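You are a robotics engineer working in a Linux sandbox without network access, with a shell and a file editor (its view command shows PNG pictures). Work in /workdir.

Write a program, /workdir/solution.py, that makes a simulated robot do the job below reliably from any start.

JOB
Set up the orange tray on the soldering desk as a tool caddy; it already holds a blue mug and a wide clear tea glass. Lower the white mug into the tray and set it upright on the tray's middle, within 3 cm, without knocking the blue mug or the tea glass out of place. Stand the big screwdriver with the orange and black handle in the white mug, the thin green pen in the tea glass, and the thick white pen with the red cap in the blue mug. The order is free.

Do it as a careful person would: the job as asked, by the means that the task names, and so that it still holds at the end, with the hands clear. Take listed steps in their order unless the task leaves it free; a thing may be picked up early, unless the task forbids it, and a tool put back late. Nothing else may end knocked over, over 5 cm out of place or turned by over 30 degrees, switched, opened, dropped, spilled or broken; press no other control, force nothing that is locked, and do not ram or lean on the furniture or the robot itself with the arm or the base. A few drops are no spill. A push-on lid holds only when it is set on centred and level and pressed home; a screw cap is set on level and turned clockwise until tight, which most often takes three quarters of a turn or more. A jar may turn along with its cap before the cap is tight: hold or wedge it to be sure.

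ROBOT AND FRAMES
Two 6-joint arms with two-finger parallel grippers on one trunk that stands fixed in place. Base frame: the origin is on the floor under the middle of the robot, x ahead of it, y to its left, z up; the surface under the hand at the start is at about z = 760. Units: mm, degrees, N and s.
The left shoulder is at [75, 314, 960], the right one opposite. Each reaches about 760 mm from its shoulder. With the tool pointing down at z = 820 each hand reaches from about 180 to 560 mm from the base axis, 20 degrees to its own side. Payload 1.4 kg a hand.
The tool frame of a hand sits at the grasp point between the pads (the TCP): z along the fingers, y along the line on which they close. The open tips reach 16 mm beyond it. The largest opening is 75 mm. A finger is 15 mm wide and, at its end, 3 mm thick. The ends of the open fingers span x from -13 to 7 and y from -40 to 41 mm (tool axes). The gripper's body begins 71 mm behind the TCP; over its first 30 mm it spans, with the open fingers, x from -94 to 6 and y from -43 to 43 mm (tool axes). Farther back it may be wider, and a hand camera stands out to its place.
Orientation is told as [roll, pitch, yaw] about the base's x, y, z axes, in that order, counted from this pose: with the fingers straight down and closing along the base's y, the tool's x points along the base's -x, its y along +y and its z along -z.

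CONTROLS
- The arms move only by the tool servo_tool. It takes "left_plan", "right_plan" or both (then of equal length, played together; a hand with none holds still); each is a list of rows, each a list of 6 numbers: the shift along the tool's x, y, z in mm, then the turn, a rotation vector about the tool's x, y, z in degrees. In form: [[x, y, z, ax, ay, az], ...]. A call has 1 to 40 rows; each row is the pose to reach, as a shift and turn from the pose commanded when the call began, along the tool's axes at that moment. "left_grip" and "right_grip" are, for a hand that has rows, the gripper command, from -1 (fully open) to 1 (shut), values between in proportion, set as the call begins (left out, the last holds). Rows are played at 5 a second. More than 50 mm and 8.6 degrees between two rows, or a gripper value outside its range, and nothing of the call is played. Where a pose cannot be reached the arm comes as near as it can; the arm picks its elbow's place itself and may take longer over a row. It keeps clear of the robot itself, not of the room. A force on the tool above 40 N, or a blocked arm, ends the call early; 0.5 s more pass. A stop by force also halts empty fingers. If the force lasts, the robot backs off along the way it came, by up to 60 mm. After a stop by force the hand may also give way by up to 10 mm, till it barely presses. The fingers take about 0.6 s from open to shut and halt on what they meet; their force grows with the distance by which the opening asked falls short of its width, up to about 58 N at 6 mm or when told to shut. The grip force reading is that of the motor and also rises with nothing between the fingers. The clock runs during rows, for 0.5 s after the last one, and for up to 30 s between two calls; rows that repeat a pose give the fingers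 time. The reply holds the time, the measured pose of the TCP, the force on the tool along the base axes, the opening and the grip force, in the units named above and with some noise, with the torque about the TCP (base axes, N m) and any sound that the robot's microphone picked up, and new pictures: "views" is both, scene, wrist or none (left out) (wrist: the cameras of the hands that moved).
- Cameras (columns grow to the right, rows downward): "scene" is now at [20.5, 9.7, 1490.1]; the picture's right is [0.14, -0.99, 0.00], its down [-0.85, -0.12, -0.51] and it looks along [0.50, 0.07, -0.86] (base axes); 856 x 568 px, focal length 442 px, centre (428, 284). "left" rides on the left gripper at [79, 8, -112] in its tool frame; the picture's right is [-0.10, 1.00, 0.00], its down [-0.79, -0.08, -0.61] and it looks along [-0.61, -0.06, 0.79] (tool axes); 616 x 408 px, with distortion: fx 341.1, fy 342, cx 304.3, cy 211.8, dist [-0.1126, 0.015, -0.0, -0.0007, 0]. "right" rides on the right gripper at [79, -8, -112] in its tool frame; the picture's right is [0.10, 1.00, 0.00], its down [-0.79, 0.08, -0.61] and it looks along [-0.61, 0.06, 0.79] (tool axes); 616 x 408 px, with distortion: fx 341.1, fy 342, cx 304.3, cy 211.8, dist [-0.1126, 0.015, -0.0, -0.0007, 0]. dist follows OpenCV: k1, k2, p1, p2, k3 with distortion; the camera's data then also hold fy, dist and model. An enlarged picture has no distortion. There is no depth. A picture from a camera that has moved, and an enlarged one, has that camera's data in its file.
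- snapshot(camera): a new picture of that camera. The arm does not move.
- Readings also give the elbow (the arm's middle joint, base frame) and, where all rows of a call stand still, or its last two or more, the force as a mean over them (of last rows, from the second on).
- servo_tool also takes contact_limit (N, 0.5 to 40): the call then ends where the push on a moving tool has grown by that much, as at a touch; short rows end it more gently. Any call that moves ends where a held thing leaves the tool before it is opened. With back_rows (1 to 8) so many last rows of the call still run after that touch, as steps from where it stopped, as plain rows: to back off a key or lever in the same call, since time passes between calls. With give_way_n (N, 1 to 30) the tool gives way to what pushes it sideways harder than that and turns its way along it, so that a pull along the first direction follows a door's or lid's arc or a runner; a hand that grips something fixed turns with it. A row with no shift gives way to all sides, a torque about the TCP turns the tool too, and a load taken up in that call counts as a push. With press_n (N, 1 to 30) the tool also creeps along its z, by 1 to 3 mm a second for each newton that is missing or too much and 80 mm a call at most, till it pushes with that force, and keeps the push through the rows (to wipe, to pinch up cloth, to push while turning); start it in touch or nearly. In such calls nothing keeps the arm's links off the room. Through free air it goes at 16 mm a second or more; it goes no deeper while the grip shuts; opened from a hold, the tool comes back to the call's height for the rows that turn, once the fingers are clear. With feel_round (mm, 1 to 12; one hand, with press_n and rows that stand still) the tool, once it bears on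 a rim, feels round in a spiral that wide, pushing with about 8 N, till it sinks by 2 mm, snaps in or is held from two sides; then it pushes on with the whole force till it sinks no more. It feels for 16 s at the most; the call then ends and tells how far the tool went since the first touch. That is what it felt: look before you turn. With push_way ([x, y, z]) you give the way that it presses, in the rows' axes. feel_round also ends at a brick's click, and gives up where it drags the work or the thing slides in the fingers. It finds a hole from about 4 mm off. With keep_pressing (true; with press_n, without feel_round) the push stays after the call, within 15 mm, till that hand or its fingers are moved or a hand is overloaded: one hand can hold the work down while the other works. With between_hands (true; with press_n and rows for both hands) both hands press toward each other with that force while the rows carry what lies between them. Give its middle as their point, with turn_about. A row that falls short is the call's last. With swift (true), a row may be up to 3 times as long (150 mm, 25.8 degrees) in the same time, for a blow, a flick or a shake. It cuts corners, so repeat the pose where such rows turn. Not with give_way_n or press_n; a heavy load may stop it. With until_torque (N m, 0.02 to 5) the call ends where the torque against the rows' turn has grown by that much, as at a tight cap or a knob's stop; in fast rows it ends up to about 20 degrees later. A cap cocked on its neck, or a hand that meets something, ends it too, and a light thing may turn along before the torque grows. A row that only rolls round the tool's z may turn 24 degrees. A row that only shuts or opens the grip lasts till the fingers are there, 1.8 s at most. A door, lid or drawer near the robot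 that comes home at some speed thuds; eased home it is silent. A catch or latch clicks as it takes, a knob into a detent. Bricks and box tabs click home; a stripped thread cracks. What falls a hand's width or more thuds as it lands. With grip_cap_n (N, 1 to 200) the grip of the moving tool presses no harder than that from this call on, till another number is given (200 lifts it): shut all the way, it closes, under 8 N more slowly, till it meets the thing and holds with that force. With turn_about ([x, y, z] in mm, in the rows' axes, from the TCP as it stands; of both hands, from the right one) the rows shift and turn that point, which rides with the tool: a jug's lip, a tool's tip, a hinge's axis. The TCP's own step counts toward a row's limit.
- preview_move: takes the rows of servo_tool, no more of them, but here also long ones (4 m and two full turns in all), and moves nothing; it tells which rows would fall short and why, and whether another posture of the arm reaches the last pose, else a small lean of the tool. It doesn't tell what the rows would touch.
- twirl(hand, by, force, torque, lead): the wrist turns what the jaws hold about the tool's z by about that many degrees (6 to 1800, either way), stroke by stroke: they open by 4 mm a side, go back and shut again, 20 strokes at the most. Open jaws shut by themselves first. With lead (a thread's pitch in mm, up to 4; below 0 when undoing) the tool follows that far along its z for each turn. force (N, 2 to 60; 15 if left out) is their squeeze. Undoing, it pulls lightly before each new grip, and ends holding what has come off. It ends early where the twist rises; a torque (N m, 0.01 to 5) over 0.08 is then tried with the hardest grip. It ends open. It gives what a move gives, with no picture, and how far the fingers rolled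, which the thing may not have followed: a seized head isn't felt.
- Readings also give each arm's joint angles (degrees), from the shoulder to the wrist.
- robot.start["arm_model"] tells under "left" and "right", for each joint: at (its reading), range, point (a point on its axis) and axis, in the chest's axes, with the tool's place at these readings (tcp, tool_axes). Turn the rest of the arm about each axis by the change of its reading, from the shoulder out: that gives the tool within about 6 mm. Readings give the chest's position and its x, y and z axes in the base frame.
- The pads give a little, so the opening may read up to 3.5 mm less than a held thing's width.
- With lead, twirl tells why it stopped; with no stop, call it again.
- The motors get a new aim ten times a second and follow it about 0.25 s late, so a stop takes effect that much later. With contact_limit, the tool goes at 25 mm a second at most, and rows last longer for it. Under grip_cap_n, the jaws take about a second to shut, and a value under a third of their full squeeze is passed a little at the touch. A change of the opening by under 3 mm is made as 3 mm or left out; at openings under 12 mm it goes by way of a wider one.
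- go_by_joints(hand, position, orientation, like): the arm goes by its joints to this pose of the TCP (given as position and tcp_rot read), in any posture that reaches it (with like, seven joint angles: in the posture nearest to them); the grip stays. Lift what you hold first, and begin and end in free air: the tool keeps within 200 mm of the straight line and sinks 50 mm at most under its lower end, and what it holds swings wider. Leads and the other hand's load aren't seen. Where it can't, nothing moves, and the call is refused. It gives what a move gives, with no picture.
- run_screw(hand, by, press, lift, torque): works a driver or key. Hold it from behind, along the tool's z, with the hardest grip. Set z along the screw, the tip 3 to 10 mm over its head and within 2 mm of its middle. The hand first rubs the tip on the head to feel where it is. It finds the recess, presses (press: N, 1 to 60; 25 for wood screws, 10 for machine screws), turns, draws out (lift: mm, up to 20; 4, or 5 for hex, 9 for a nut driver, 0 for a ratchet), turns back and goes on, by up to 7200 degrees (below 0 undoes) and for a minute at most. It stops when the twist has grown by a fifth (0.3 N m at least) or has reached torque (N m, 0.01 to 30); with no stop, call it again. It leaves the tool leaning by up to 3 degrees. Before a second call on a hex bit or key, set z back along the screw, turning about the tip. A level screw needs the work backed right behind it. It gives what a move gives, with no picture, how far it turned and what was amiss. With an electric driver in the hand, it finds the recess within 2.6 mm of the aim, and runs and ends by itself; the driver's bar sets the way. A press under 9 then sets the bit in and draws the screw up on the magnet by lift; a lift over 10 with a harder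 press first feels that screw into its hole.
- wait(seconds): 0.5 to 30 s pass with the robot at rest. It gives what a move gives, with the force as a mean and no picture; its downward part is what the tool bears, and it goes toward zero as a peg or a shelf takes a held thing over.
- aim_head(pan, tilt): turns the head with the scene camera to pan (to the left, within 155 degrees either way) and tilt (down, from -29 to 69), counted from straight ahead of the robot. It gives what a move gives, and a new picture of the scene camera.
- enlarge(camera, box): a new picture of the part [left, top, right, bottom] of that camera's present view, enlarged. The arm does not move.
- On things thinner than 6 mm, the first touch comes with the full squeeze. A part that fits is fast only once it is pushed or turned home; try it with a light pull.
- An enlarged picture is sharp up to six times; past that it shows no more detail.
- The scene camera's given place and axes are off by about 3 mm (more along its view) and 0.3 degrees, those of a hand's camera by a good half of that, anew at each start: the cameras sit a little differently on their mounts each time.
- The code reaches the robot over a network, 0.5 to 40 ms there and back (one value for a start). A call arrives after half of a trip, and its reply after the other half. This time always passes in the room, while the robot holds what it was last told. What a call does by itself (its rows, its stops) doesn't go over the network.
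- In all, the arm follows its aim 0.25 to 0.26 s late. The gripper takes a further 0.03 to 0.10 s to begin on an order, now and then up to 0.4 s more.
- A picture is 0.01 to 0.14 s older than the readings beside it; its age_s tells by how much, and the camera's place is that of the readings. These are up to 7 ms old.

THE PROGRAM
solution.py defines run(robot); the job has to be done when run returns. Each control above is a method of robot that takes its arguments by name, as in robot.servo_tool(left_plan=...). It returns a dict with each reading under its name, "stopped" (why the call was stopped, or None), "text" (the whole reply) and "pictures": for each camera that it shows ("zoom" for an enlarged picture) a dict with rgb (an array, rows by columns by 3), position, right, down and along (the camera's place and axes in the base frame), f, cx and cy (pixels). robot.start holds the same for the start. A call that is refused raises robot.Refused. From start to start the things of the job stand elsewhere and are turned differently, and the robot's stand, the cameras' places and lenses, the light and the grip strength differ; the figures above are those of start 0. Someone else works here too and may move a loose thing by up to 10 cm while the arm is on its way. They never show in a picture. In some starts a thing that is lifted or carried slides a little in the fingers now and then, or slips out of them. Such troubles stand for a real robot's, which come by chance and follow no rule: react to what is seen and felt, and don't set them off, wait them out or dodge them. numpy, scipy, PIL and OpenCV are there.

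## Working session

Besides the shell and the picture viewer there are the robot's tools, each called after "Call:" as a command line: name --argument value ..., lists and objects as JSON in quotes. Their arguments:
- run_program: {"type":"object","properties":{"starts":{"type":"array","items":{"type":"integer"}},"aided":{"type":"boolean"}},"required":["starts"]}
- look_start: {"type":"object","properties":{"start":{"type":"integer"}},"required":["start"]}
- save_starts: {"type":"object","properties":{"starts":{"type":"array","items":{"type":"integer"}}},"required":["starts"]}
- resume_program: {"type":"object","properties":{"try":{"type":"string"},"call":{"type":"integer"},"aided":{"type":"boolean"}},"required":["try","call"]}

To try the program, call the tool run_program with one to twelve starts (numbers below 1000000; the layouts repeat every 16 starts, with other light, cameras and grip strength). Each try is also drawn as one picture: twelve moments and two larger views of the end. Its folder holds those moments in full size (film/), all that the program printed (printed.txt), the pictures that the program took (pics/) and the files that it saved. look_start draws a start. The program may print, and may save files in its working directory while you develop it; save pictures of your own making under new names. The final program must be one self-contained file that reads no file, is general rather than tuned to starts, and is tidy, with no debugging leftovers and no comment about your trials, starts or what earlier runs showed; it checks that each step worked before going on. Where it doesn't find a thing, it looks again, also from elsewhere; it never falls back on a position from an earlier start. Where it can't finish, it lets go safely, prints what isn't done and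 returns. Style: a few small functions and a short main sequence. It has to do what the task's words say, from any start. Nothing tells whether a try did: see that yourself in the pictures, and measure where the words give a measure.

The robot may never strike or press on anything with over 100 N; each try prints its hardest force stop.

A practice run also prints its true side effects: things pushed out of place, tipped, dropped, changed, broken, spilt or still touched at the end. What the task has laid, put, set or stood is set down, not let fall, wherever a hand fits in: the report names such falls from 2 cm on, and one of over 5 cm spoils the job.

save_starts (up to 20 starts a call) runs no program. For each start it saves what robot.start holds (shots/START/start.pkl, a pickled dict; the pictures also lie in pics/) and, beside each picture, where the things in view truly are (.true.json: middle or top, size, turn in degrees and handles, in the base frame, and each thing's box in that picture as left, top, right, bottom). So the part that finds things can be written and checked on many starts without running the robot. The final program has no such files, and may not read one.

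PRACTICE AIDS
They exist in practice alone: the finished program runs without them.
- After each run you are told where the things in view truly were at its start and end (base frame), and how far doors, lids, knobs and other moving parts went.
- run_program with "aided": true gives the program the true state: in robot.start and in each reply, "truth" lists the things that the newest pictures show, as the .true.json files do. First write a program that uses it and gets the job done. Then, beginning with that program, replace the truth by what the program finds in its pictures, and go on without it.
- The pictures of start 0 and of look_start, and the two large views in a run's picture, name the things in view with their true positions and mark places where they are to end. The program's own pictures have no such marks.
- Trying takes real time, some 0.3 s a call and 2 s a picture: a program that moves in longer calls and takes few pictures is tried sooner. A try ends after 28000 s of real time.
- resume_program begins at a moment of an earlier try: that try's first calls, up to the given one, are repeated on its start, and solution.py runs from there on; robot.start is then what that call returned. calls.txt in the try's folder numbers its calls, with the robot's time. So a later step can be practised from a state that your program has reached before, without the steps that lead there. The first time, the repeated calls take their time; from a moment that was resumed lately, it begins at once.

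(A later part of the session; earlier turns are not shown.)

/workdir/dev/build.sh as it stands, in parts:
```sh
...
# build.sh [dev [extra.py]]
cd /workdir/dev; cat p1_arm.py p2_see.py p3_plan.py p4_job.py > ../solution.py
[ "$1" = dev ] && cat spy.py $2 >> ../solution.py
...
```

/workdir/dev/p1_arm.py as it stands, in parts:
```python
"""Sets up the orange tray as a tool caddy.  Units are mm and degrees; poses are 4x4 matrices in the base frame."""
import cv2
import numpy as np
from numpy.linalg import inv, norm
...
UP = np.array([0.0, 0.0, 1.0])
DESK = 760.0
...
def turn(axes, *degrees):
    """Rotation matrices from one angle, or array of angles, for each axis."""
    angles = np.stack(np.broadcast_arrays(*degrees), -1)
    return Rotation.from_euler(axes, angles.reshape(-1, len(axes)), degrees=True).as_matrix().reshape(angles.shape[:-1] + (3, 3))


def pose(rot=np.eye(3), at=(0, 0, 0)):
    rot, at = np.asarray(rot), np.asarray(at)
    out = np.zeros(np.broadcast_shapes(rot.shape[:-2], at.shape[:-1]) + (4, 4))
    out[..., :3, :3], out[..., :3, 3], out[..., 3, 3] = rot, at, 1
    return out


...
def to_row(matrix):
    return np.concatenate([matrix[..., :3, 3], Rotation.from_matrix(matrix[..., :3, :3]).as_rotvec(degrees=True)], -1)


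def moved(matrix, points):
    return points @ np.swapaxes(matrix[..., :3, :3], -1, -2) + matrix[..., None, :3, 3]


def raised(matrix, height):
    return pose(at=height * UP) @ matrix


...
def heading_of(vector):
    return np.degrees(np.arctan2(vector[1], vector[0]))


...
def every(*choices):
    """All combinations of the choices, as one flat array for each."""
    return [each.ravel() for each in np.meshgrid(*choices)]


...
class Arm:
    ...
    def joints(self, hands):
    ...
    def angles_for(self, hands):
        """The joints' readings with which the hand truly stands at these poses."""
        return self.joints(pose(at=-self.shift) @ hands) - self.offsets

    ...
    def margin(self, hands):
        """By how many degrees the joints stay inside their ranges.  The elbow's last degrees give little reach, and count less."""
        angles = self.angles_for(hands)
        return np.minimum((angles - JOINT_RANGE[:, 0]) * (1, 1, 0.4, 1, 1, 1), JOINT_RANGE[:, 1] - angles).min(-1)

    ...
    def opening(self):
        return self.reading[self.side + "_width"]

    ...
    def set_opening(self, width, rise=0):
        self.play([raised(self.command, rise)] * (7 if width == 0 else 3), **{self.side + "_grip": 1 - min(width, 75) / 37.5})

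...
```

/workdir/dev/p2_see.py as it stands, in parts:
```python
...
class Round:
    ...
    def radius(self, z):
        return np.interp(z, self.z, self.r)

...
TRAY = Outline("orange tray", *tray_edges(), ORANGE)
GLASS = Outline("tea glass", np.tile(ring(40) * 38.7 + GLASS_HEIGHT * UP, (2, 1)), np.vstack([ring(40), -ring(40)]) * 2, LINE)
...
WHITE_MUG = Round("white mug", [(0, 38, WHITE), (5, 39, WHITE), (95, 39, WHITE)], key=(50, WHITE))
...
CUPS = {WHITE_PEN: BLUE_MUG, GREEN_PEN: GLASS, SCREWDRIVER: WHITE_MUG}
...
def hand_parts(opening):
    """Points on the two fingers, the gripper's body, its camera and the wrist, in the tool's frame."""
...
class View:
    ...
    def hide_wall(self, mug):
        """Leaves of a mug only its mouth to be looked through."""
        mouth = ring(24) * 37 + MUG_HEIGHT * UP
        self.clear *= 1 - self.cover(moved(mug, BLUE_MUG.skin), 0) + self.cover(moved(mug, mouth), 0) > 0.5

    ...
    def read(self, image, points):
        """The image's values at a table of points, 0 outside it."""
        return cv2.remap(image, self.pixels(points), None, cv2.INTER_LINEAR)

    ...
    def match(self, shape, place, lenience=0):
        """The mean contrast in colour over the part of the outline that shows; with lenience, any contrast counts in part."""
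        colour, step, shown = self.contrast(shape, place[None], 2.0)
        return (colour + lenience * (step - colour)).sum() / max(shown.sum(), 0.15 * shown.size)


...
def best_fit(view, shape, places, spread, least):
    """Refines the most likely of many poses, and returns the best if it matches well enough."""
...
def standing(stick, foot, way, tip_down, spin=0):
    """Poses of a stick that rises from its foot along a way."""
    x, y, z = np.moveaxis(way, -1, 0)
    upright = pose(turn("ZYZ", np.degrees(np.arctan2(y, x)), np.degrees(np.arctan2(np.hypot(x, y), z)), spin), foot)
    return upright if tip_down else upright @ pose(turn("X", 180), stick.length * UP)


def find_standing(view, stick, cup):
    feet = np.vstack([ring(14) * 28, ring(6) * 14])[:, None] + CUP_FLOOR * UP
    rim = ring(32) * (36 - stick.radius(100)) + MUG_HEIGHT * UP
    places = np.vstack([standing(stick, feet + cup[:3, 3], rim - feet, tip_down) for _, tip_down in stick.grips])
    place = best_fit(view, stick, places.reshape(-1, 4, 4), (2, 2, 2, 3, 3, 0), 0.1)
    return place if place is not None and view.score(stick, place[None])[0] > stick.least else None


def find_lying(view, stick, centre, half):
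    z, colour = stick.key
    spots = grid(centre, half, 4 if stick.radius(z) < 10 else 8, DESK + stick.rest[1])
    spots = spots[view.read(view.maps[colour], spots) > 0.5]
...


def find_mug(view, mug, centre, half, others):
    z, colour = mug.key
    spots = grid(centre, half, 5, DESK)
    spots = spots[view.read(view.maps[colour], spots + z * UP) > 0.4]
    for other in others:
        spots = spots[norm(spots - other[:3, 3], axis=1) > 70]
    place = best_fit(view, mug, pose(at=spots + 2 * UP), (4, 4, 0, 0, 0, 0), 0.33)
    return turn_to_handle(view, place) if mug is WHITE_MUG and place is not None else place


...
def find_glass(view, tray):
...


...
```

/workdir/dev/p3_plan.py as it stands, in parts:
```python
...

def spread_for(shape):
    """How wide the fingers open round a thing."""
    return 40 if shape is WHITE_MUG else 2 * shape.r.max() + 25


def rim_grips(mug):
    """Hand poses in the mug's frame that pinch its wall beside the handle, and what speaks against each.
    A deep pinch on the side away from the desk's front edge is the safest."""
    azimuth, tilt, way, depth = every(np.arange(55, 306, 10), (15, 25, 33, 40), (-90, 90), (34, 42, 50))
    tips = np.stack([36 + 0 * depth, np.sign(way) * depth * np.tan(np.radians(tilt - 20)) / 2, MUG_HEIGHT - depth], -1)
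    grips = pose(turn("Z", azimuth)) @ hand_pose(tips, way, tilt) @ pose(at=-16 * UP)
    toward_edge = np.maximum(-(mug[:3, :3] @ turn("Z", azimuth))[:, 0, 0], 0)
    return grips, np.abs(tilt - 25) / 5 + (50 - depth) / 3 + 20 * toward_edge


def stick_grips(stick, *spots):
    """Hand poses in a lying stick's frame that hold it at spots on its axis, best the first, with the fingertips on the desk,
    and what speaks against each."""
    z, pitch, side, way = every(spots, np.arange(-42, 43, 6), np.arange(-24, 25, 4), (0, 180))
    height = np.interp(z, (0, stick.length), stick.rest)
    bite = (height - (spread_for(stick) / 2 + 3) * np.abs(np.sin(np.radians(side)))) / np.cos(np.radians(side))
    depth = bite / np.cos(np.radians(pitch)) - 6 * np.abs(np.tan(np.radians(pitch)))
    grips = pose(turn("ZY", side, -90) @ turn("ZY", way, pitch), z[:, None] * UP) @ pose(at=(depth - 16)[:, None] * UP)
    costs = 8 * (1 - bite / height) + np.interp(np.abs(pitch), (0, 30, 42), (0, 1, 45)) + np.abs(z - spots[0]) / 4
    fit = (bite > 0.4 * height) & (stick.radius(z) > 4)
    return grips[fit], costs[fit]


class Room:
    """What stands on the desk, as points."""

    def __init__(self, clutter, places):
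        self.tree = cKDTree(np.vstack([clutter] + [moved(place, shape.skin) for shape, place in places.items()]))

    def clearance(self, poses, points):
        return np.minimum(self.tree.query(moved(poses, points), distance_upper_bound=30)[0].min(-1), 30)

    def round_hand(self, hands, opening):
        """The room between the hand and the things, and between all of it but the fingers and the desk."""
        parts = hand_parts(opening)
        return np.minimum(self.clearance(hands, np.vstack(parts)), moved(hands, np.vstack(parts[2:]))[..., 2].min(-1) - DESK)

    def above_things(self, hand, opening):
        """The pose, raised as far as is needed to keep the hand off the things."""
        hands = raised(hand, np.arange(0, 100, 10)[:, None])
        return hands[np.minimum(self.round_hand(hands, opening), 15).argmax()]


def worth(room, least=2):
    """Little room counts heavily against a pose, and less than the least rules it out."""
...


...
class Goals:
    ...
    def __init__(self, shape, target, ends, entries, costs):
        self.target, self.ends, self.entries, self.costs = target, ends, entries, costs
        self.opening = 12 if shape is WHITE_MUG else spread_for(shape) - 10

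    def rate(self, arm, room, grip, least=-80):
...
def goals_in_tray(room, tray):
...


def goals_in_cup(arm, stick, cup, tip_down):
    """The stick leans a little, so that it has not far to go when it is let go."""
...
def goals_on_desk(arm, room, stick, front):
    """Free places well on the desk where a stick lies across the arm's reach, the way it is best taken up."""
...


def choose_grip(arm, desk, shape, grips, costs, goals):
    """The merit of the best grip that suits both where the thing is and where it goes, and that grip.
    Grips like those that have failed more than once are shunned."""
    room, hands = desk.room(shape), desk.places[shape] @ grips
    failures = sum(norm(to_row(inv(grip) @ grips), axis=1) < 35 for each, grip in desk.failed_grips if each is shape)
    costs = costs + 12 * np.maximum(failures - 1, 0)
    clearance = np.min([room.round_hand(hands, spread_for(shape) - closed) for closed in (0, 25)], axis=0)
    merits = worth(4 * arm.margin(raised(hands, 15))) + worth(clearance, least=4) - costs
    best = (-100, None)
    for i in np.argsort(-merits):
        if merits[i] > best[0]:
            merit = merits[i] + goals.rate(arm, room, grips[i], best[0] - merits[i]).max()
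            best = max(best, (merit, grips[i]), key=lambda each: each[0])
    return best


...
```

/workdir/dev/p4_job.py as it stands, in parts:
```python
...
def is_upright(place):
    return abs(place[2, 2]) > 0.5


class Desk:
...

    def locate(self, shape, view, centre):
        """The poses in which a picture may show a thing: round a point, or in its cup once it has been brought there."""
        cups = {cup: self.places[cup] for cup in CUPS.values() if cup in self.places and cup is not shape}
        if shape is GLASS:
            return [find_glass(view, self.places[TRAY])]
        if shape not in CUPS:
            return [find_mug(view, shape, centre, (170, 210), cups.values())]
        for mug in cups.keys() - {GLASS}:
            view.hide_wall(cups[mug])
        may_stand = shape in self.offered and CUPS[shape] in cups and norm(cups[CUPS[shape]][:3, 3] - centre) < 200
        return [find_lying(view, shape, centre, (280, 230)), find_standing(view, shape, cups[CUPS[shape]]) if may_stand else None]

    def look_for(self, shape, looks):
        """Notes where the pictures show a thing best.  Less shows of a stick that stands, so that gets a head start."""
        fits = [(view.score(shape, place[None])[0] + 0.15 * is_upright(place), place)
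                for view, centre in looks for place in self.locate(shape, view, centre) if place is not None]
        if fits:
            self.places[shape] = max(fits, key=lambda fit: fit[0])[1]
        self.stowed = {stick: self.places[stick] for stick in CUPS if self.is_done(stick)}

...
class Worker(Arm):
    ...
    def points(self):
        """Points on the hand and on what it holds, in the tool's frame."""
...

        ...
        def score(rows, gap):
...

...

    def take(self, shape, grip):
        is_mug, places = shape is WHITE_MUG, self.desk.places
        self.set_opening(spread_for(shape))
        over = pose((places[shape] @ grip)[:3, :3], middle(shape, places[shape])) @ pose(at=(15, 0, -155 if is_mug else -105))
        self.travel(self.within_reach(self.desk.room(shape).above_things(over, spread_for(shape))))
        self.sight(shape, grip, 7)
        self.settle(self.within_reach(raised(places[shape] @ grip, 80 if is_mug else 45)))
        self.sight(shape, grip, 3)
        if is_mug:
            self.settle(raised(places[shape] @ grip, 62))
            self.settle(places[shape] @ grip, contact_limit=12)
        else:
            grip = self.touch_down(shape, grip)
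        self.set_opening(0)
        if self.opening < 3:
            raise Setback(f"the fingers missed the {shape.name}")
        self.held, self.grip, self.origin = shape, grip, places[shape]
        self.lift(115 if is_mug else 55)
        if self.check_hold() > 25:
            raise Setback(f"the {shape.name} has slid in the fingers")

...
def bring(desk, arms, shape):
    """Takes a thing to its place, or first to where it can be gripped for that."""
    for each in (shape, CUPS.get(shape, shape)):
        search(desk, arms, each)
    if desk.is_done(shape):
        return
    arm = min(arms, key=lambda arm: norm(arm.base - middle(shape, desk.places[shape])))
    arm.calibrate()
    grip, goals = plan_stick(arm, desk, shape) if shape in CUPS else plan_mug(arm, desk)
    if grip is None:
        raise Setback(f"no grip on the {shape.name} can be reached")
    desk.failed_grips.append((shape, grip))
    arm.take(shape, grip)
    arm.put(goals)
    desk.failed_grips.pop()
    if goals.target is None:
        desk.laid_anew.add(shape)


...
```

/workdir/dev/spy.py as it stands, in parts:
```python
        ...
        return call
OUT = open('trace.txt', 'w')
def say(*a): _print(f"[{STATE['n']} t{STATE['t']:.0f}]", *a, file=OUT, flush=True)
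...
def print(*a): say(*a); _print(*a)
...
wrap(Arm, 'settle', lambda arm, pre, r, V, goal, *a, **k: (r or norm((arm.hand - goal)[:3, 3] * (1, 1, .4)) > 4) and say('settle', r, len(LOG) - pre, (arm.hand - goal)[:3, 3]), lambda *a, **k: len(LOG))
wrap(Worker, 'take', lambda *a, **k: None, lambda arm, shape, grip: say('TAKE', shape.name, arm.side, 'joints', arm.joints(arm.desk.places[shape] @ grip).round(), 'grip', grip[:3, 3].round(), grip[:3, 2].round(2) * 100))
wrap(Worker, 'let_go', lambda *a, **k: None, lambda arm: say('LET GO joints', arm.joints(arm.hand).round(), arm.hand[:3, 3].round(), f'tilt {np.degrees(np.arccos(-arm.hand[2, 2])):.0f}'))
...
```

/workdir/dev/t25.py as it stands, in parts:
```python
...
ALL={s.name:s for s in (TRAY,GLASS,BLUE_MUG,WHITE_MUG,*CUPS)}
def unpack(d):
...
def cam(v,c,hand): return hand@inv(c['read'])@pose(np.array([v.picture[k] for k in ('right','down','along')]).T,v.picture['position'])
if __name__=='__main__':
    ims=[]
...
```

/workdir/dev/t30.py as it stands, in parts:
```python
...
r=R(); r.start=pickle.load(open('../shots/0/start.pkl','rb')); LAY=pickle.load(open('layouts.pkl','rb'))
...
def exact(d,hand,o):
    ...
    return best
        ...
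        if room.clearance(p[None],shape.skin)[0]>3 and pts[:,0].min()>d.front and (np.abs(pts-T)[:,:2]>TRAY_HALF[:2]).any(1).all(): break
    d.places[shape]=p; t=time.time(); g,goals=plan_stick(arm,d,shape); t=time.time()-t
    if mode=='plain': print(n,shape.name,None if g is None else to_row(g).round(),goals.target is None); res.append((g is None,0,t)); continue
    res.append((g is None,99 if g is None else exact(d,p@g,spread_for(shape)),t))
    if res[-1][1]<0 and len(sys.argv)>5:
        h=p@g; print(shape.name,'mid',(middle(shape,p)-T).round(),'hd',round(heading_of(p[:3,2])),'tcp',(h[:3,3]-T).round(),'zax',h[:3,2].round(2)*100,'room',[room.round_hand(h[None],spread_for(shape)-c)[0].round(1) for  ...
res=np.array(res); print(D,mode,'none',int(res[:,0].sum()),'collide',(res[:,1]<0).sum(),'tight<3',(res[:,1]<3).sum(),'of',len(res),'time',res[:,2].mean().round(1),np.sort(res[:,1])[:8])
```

View /workdir/pics/a.png

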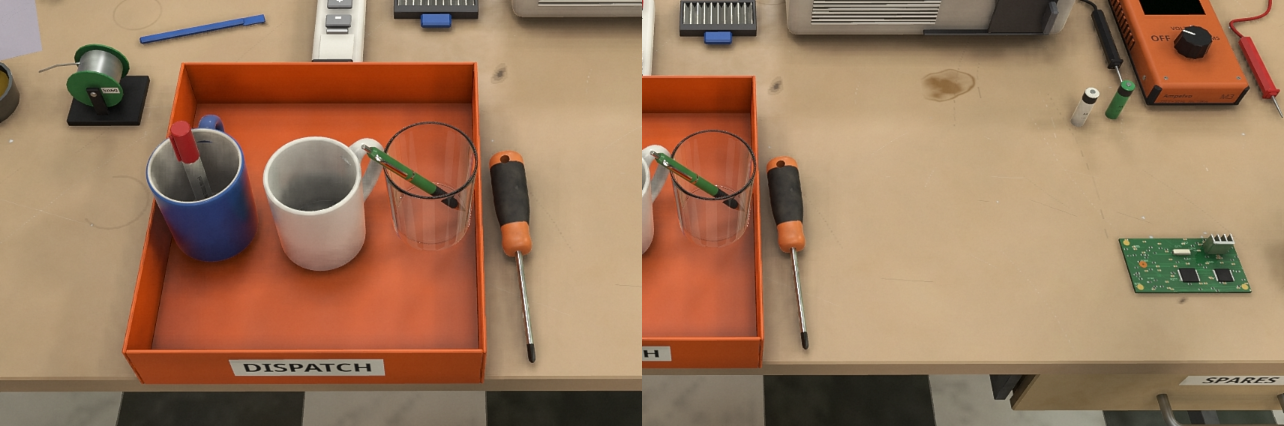

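```bash
cd /workdir/dev
python - <<'E'
import re
def sub(f,a,b):
    s=open(f).read(); assert s.count(a)==1,(f,a,s.count(a)); open(f,'w').write(s.replace(a,b))
def between(f,a,b,new):
    s=open(f).read(); i=s.index(a); j=s.index(b,i) if b else len(s); open(f,'w').write(s[:i]+new+s[j:])
sub('p1_arm.py','import cv2\n','from collections import namedtuple\n\nimport cv2\n')
between('p3_plan.py','\n\ndef spread_for','def rim_grips','''Plan = namedtuple("Plan", "merit grip opening goals", defaults=(-100, None, None, None))


''')
sub('p3_plan.py','''that pinch its wall beside the handle, and what speaks against each.''','''that pinch its wall beside the handle, the opening, and what speaks against each.''')
sub('p3_plan.py','    return grips, np.abs(tilt - 25) / 5','    return grips, 40, np.abs(tilt - 25) / 5')
between('p3_plan.py','def stick_grips','class Room','''def stick_grips(stick, place, z, play, cost):
    """Hand poses in a stick's frame that hold it at z with the fingertips on the desk, the opening, which is wider than
    the stick by the play, and what speaks against each."""
    pitch, side, way = every(np.arange(-42, 43, 6), np.arange(-40, 41, 4), (0, 180))
    spot, width = place[:3, 3] + z * place[:3, 2], 2 * stick.radius(z)
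    level, height = pose(turn("ZYZ", heading_of(place[:3, 2]), 90, 180), spot), spot[2] - DESK
    bite = (height - (width / 2 + play / 2 + 3) * np.abs(np.sin(np.radians(side)))) / np.cos(np.radians(side))
    depth = bite / np.cos(np.radians(pitch)) - 6 * np.abs(np.tan(np.radians(pitch)))
    grips = inv(place) @ level @ pose(turn("ZY", side, -90) @ turn("ZY", way, pitch)) @ pose(at=(depth - 16)[:, None] * UP)
    fingers = moved(grips, np.vstack(hand_parts(width)[:2]))
    fouls = (norm(fingers[..., :2], axis=-1) < stick.radius(fingers[..., 2]) - 3).any(1)
    fit = (bite > 0.4 * height) & (depth < 36) & ~fouls
    return grips[fit], width + play, cost + (8 * (1 - bite / height) + np.interp(np.abs(pitch), (0, 30, 42), (0, 1, 45)))[fit]


''')
sub('p3_plan.py','else spread_for(shape) - 10','else 2 * shape.r.max() + 15')
between('p3_plan.py','def choose_grip',None,'''def choose_grip(arm, desk, shape, grips, opening, costs, goals, best):
    """The plan whose grip best suits both where the thing is and where it goes, if it beats the best so far.
    Grips like those that have failed more than once are shunned."""
    room, hands = desk.room(shape), desk.places[shape] @ grips
    if len(grips) == 0:
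        return best
    failures = sum(norm(to_row(inv(grip) @ grips), axis=1) < 35 for each, grip in desk.failed_grips if each is shape)
    merits = worth(4 * arm.margin(raised(hands, 15))) - costs - 12 * np.maximum(failures - 1, 0)
    hopeful = merits > best.merit
    merits[hopeful] += worth(np.minimum(*(room.round_hand(hands[hopeful], each) for each in (opening, opening - 25))), least=4)
    for i in np.argsort(-merits):
        if merits[i] > best.merit:
            merit = merits[i] + goals.rate(arm, room, grips[i], best.merit - merits[i]).max()
            best = Plan(merit, grips[i], opening, goals) if merit > best.merit else best
    return best


def plan_mug(arm, desk):
    goals = goals_in_tray(desk.room(WHITE_MUG), desk.places[TRAY])
    return choose_grip(arm, desk, WHITE_MUG, *rim_grips(desk.places[WHITE_MUG]), goals, Plan())


def plan_stick(arm, desk, stick):
    """Straight into its cup or, where the stick lies too awkwardly for that, first to a free place on the desk.
    For that any spot on it will do, and in a tight corner a narrow opening."""
    place, direct, detour = desk.places[stick], Plan(), Plan()
    for z, tip_down in stick.grips:
        goals = goals_in_cup(arm, stick, desk.places[CUPS[stick]], tip_down)
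        direct = choose_grip(arm, desk, stick, *stick_grips(stick, place, z, 25, 0 if tip_down else 4), goals, direct)
    if direct.merit <= (detour.merit if stick in desk.laid_anew else -35):
        goals = goals_on_desk(arm, desk.room(stick), stick, desk.front)
        for z, play in zip(*every((stick.key[0], *np.arange(20, stick.length - 12, 15)), (25, 12))):
            cost = abs(z - stick.key[0]) / 5 + 25 - play
            detour = choose_grip(arm, desk, stick, *stick_grips(stick, place, z, play, cost), goals, detour)
    return direct if detour.grip is None else detour
''')
sub('p2_see.py','def find_mug(','''def find_leaning(view, stick, tray):
    """A stick that has fallen on the tray's rim, with one of its ends down."""
    z, colour = stick.key
    way = turn("ZY", *every(np.arange(0, 360, 8), np.arange(50, 76, 5)))[:, :, 2]
    rim = moved(tray, TRAY.points[TRAY.points[:, 2] > 0])[:, None] + stick.radius(stick.length / 3) * UP
    feet = rim - way / way[:, 2:] * (rim[..., 2:] - DESK - 0.7 * np.mean(stick.rest))
    places = np.vstack([standing(stick, feet, way, tip_down, 180) for tip_down in (True, False)])
    places = places[view.read(view.maps[colour], places[..., :3, 3] + z * places[..., :3, 2]) > 0.5]
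    return best_fit(view, stick, places, (4, 4, 1, 3, 3, 3), 0.42)


def find_mug(''')
sub('p4_job.py','return abs(place[2, 2]) > 0.5','return abs(place[2, 2]) > 0.72')
between('p4_job.py','    def locate(','        cups = {','''    def locate(self, shape, view, centre):
        """The poses in which a picture may show a thing: round a point, on the tray's rim if it may have fallen,
        or in its cup once it has been brought there."""
''')
between('p4_job.py','        may_stand =','        if fits:','''        fits = [find_lying(view, shape, centre, (280, 230))]
        if shape in dict(self.failed_grips):
            fits.append(find_leaning(view, shape, self.places[TRAY]))
        if shape in self.offered and CUPS[shape] in cups and norm(cups[CUPS[shape]][:3, 3] - centre) < 200:
            fits.append(find_standing(view, shape, cups[CUPS[shape]]))
        return fits

    def look_for(self, shape, looks):
        """Notes where the pictures show a thing best.  Less shows of a stick that stands, so that gets a head start,
        and one is taken to lean only where that is plain."""
        fits = [(view.score(shape, place[None])[0] + np.interp(abs(place[2, 2]), (0.1, 0.2, 0.7, 0.75), (0, -0.06, -0.06, 0.15)), place)
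                for view, centre in looks for place in self.locate(shape, view, centre) if place is not None]
''')
sub('p4_job.py','''    def take(self, shape, grip):
        is_mug, places = shape is WHITE_MUG, self.desk.places
        self.set_opening(spread_for(shape))''','''    def take(self, shape, grip, opening):
        is_mug, places = shape is WHITE_MUG, self.desk.places
        self.set_opening(opening)''')
sub('p4_job.py','above_things(over, spread_for(shape))','above_things(over, opening)')
sub('p4_job.py','''    grip, goals = plan_stick(arm, desk, shape) if shape in CUPS else plan_mug(arm, desk)
''','''    _, grip, opening, goals = plan_stick(arm, desk, shape) if shape in CUPS else plan_mug(arm, desk)
''')
sub('p4_job.py','arm.take(shape, grip)','arm.take(shape, grip, opening)')
sub('spy.py',"lambda arm, shape, grip: say('TAKE', shape.name, arm.side, 'joints', arm.joints(arm.desk.places[shape] @ grip).round(),","lambda arm, shape, grip, o: say('TAKE', shape.name, arm.side, f'open {o:.0f} joints', arm.angles_for(arm.desk.places[shape] @ grip).round(),")
sub('t30.py',"g,goals=plan_stick(arm,d,shape);","P=plan_stick(arm,d,shape); g,goals,o=(P.grip,P.goals,P.opening) if len(P)==4 else (*P,spread_for(shape));")
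sub('t30.py',"exact(d,p@g,spread_for(shape))","exact(d,p@g,o)")
sub('t30.py',"spread_for(shape)-c)","o-c)")
E
export OPENBLAS_NUM_THREADS=1; (python t30.py . 1 60 near; python t30.py old5 1 48 plain > /tmp/a.txt) & (python t30.py . 1 45 far; python t30.py . 1 48 plain > /tmp/b.txt); wait; diff /tmp/a.txt /tmp/b.txt | grep -c '^>'; grep True /tmp/a.txt /tmp/b.txt; tail -1 /tmp/b.txt
```

```text
. far none 8 collide 0 tight<3 0 of 45 time 0.4 [10.9 22.2 27.4 28.9 29.9 30.7 32.5 36.8]
. near none 2 collide 2 tight<3 2 of 60 time 0.6 [-11.8 -11.6   4.6   4.6   5.1   6.2   6.2   6.2]
31
/tmp/a.txt:2 screwdriver [   1.    0.  155.   -0. -102.   -0.] True
/tmp/a.txt:2 green pen [  12.    0.   86. -106.   -0.  146.] True
/tmp/b.txt:0 screwdriver [  9.  -2. 155.  -9. -92. -10.] True
/tmp/b.txt:2 screwdriver [   4.   -0.  156.    0. -105.   -0.] True
/tmp/b.txt:2 green pen [  12.   -0.   86. -106.   -0.  146.] True
. plain none 0 collide 0 tight<3 48 of 48 time 0.4 [0. 0. 0. 0. 0. 0. 0. 0.]
```

```bash
cd /workdir/dev; python - <<'E'
def between(f,a,b,new):
    s=open(f).read(); i=s.index(a); j=s.index(b,i) if b else len(s); open(f,'w').write(s[:i]+new+s[j:])
between('p4_job.py','    def locate(','        if fits:','''    def locate(self, shape, view, centre):
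        """Yields the poses in which a picture may show a thing, each with a head start.  A stick lies round the centre,
        leans on the tray's rim if it has fallen, or stands in its cup, where less shows of it, if it was brought there."""
        cups = {cup: self.places[cup] for cup in CUPS.values() if cup in self.places and cup is not shape}
        if shape is GLASS:
            yield find_glass(view, self.places[TRAY]), 0
        elif shape not in CUPS:
            yield find_mug(view, shape, centre, (170, 210), cups.values()), 0
        else:
            for mug in cups.keys() - {GLASS}:
                view.hide_wall(cups[mug])
            yield find_lying(view, shape, centre, (280, 230)), 0
            if shape in dict(self.failed_grips):
                yield find_leaning(view, shape, self.places[TRAY]), -0.06
            if shape in self.offered and CUPS[shape] in cups and norm(cups[CUPS[shape]][:3, 3] - centre) < 200:
                yield find_standing(view, shape, cups[CUPS[shape]]), 0.15

    def look_for(self, shape, looks):
        """Notes where the pictures show a thing best."""
        fits = [(view.score(shape, place[None])[0] + head_start, place)
                for view, centre in looks for place, head_start in self.locate(shape, view, centre) if place is not None]
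''')
E
cat > t33.py <<'E'
# lying vs leaning fit after each harness drop
import sys,re,glob
exec(open('t25.py').read().split("if __name__")[0]); ims=[]
for f in sorted(glob.glob(f'../runs/{sys.argv[1]}_start*/log.pkl')):
    C={c['n']:c for c in pickle.load(open(f,'rb'))[1] if c['kind']=='survey'}
    for l in open(f.replace('log.pkl','trace.txt')):
        m=re.match(r'\[(\d+) t\d+\] LANDED (.*?) (\[.*?\]) tray',l)
        if not m: continue
        c=C[int(m[1])]; s=ALL[m[2]]; T=np.array(eval(m[3])); tray=c['places']['orange tray']
        if abs(T[1]-tray[1,3])>260 or T[2]<700: continue
        V=[unpack(v) for v in c['views'][1:3]]; out=[]
        for fn in (lambda v,k:find_lying(v,s,tray[:3,3]+(0,-340*k,0),(280,230)),lambda v,k:find_leaning(v,s,tray)):
            F=[(v.score(s,p[None])[0],p,k) for k,v in enumerate(V) for p in [fn(v,k)] if p is not None]
            out.append(max(F,key=lambda x:x[0]) if F else (0,None,0))
        d=lambda p:'-' if p is None else (moved(p,np.array([[0,0,s.length/2]]))[0]-T).round().astype(int).tolist()
        flag='LEAN' if out[1][0]-.06>out[0][0] else ''
        print(f.split('/')[2],m[1],m[2][:5],'z',T[2],f'{out[0][0]:.2f}',d(out[0][1]),f'{out[1][0]:.2f}',d(out[1][1]),flag,flush=True) if flag or T[2]>780 or out[1][0]>out[0][0]-.1 else 0
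E
export OPENBLAS_NUM_THREADS=1; python t33.py 025 > /tmp/a.txt 2>&1 & python t33.py 026 > /tmp/b.txt 2>&1; wait; cat /tmp/a.txt /tmp/b.txt
```

```text
025_start13 84 white z 767.0 0.88 [16, -3, 0] 0.80 [1, 13, 25] 
025_start13 155 green z 766.0 0.75 [15, -2, -1] 0.67 [23, -2, 22] 
025_start13 188 screw z 768.0 0.63 [20, -5, 2] 0.74 [4, 0, 19] LEAN
025_start3 61 white z 767.0 0.84 [2, 0, 0] 0.80 [-11, 5, 20] 
025_start3 81 white z 767.0 0.81 [2, -1, 0] 0.76 [-16, 5, 25] 
025_start3 202 screw z 768.0 0.80 [4, -2, 2] 0.83 [-10, 2, 20] 
025_start4 131 green z 765.0 0.82 [1, -7, 0] 0.79 [-18, 0, 29] 
025_start4 151 green z 766.0 0.90 [-1, -7, -1] 0.86 [-20, -1, 29] 
025_start4 193 screw z 773.0 0.75 [5, -5, -3] 0.76 [-10, -1, 13] 
025_start7 81 white z 767.0 0.91 [1, -3, 0] 0.87 [-16, 13, 25] 
025_start7 217 screw z 771.0 0.80 [4, -1, -1] 0.86 [-7, 2, 15] LEAN
025_start8 61 white z 767.0 0.84 [2, -2, 0] 0.86 [-4, -1, 14] 
025_start8 149 green z 764.0 0.89 [4, -2, 1] 0.85 [-16, 4, 35] 
025_start8 169 green z 765.0 0.90 [2, -1, 0] 0.91 [-9, 2, 17] 
025_start8 190 screw z 813.0 0.65 [36, 0, -43] 0.78 [5, 0, -2] LEAN
025_start9 139 green z 766.0 0.81 [2, -6, -1] 0.71 [-15, -2, 28] 
025_start9 232 screw z 773.0 0.81 [7, -5, -3] 0.81 [-6, -1, 14] 
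026_start11 71 white z 769.0 0.85 [-5, 2, -2] 0.76 [-16, 4, 23] 
026_start11 93 white z 769.0 0.83 [-4, 1, -2] 0.84 [-15, 4, 18] 
026_start11 142 green z 765.0 0.87 [-7, 2, 0] 0.86 [-24, 6, 23] 
026_start11 211 screw z 815.0 0.72 [30, -6, -45] 0.84 [4, 2, -15] LEAN
026_start13 61 white z 768.0 0.83 [14, -3, 0] 0.74 [12, -1, 14] 
026_start13 82 white z 769.0 0.00 - 0.00 - 
026_start13 119 green z 768.0 0.77 [19, -4, -3] 0.75 [2, 1, 15] 
026_start13 145 green z 770.0 0.75 [23, -4, -5] 0.90 [4, 0, 18] LEAN
026_start13 195 screw z 768.0 0.61 [22, -6, 2] 0.70 [5, 0, 19] LEAN
026_start14 160 green z 764.0 0.90 [3, 4, 1] 0.88 [-9, 9, 19] 
026_start14 210 screw z 816.0 0.59 [41, -4, -46] 0.83 [13, -2, -15] LEAN
026_start2 166 green z 765.0 0.90 [-2, 1, 0] 0.88 [-24, 5, 30] 
026_start4 134 green z 764.0 0.90 [1, -6, 1] 0.89 [-18, 3, 31] 
026_start4 155 green z 765.0 0.79 [0, -6, 0] 0.72 [-13, -4, 22] 
026_start4 249 screw z 775.0 0.80 [2, -9, -5] 0.83 [-11, -6, 12] 
026_start9 62 white z 769.0 0.84 [2, -7, -2] 0.85 [-14, -5, 22] 
026_start9 83 white z 767.0 0.87 [2, -8, 0] 0.77 [-13, -5, 20] 
026_start9 139 green z 764.0 0.88 [1, -5, 1] 0.86 [-7, -2, 16] 
```

```bash
cd /workdir; ls; ls dev; wc -l dev/p?_*.py solution.py
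```

```text
dev
pics
runs
shots
solution.py
start0
arm0.py
ba.py
ba4.txt
ba8.txt
build.sh
calib.pkl
cam0.py
dbg.py
drops.py
e1.py
e2.py
e3.py
e4.py
e5.py
e6.py
fitm.py
kin.py
layouts.pkl
o1.txt
o2.txt
old
old2
old3
old4
old5
p1_arm.py
p2_see.py
p3_plan.py
p4_job.py
spy.py
stats.py
t1.py
t10.py
t11.py
t12.py
t13.py
t14.py
t15.py
t15b.py
t16.py
t17.py
t18.py
t19.py
t2.py
t20.py
t21.py
t22.py
t23.py
t24.py
t24b.py
t25.py
t26.py
t27.py
t28.py
t29.py
t3.py
t30.py
t31.py
t32.py
t33.py
t4.py
t5.py
t6.py
t7.py
t8.py
t9.py
t9m.py
tr.sh
   213 dev/p1_arm.py
   326 dev/p2_see.py
   140 dev/p3_plan.py
   309 dev/p4_job.py
   973 solution.py
  1961 total
```

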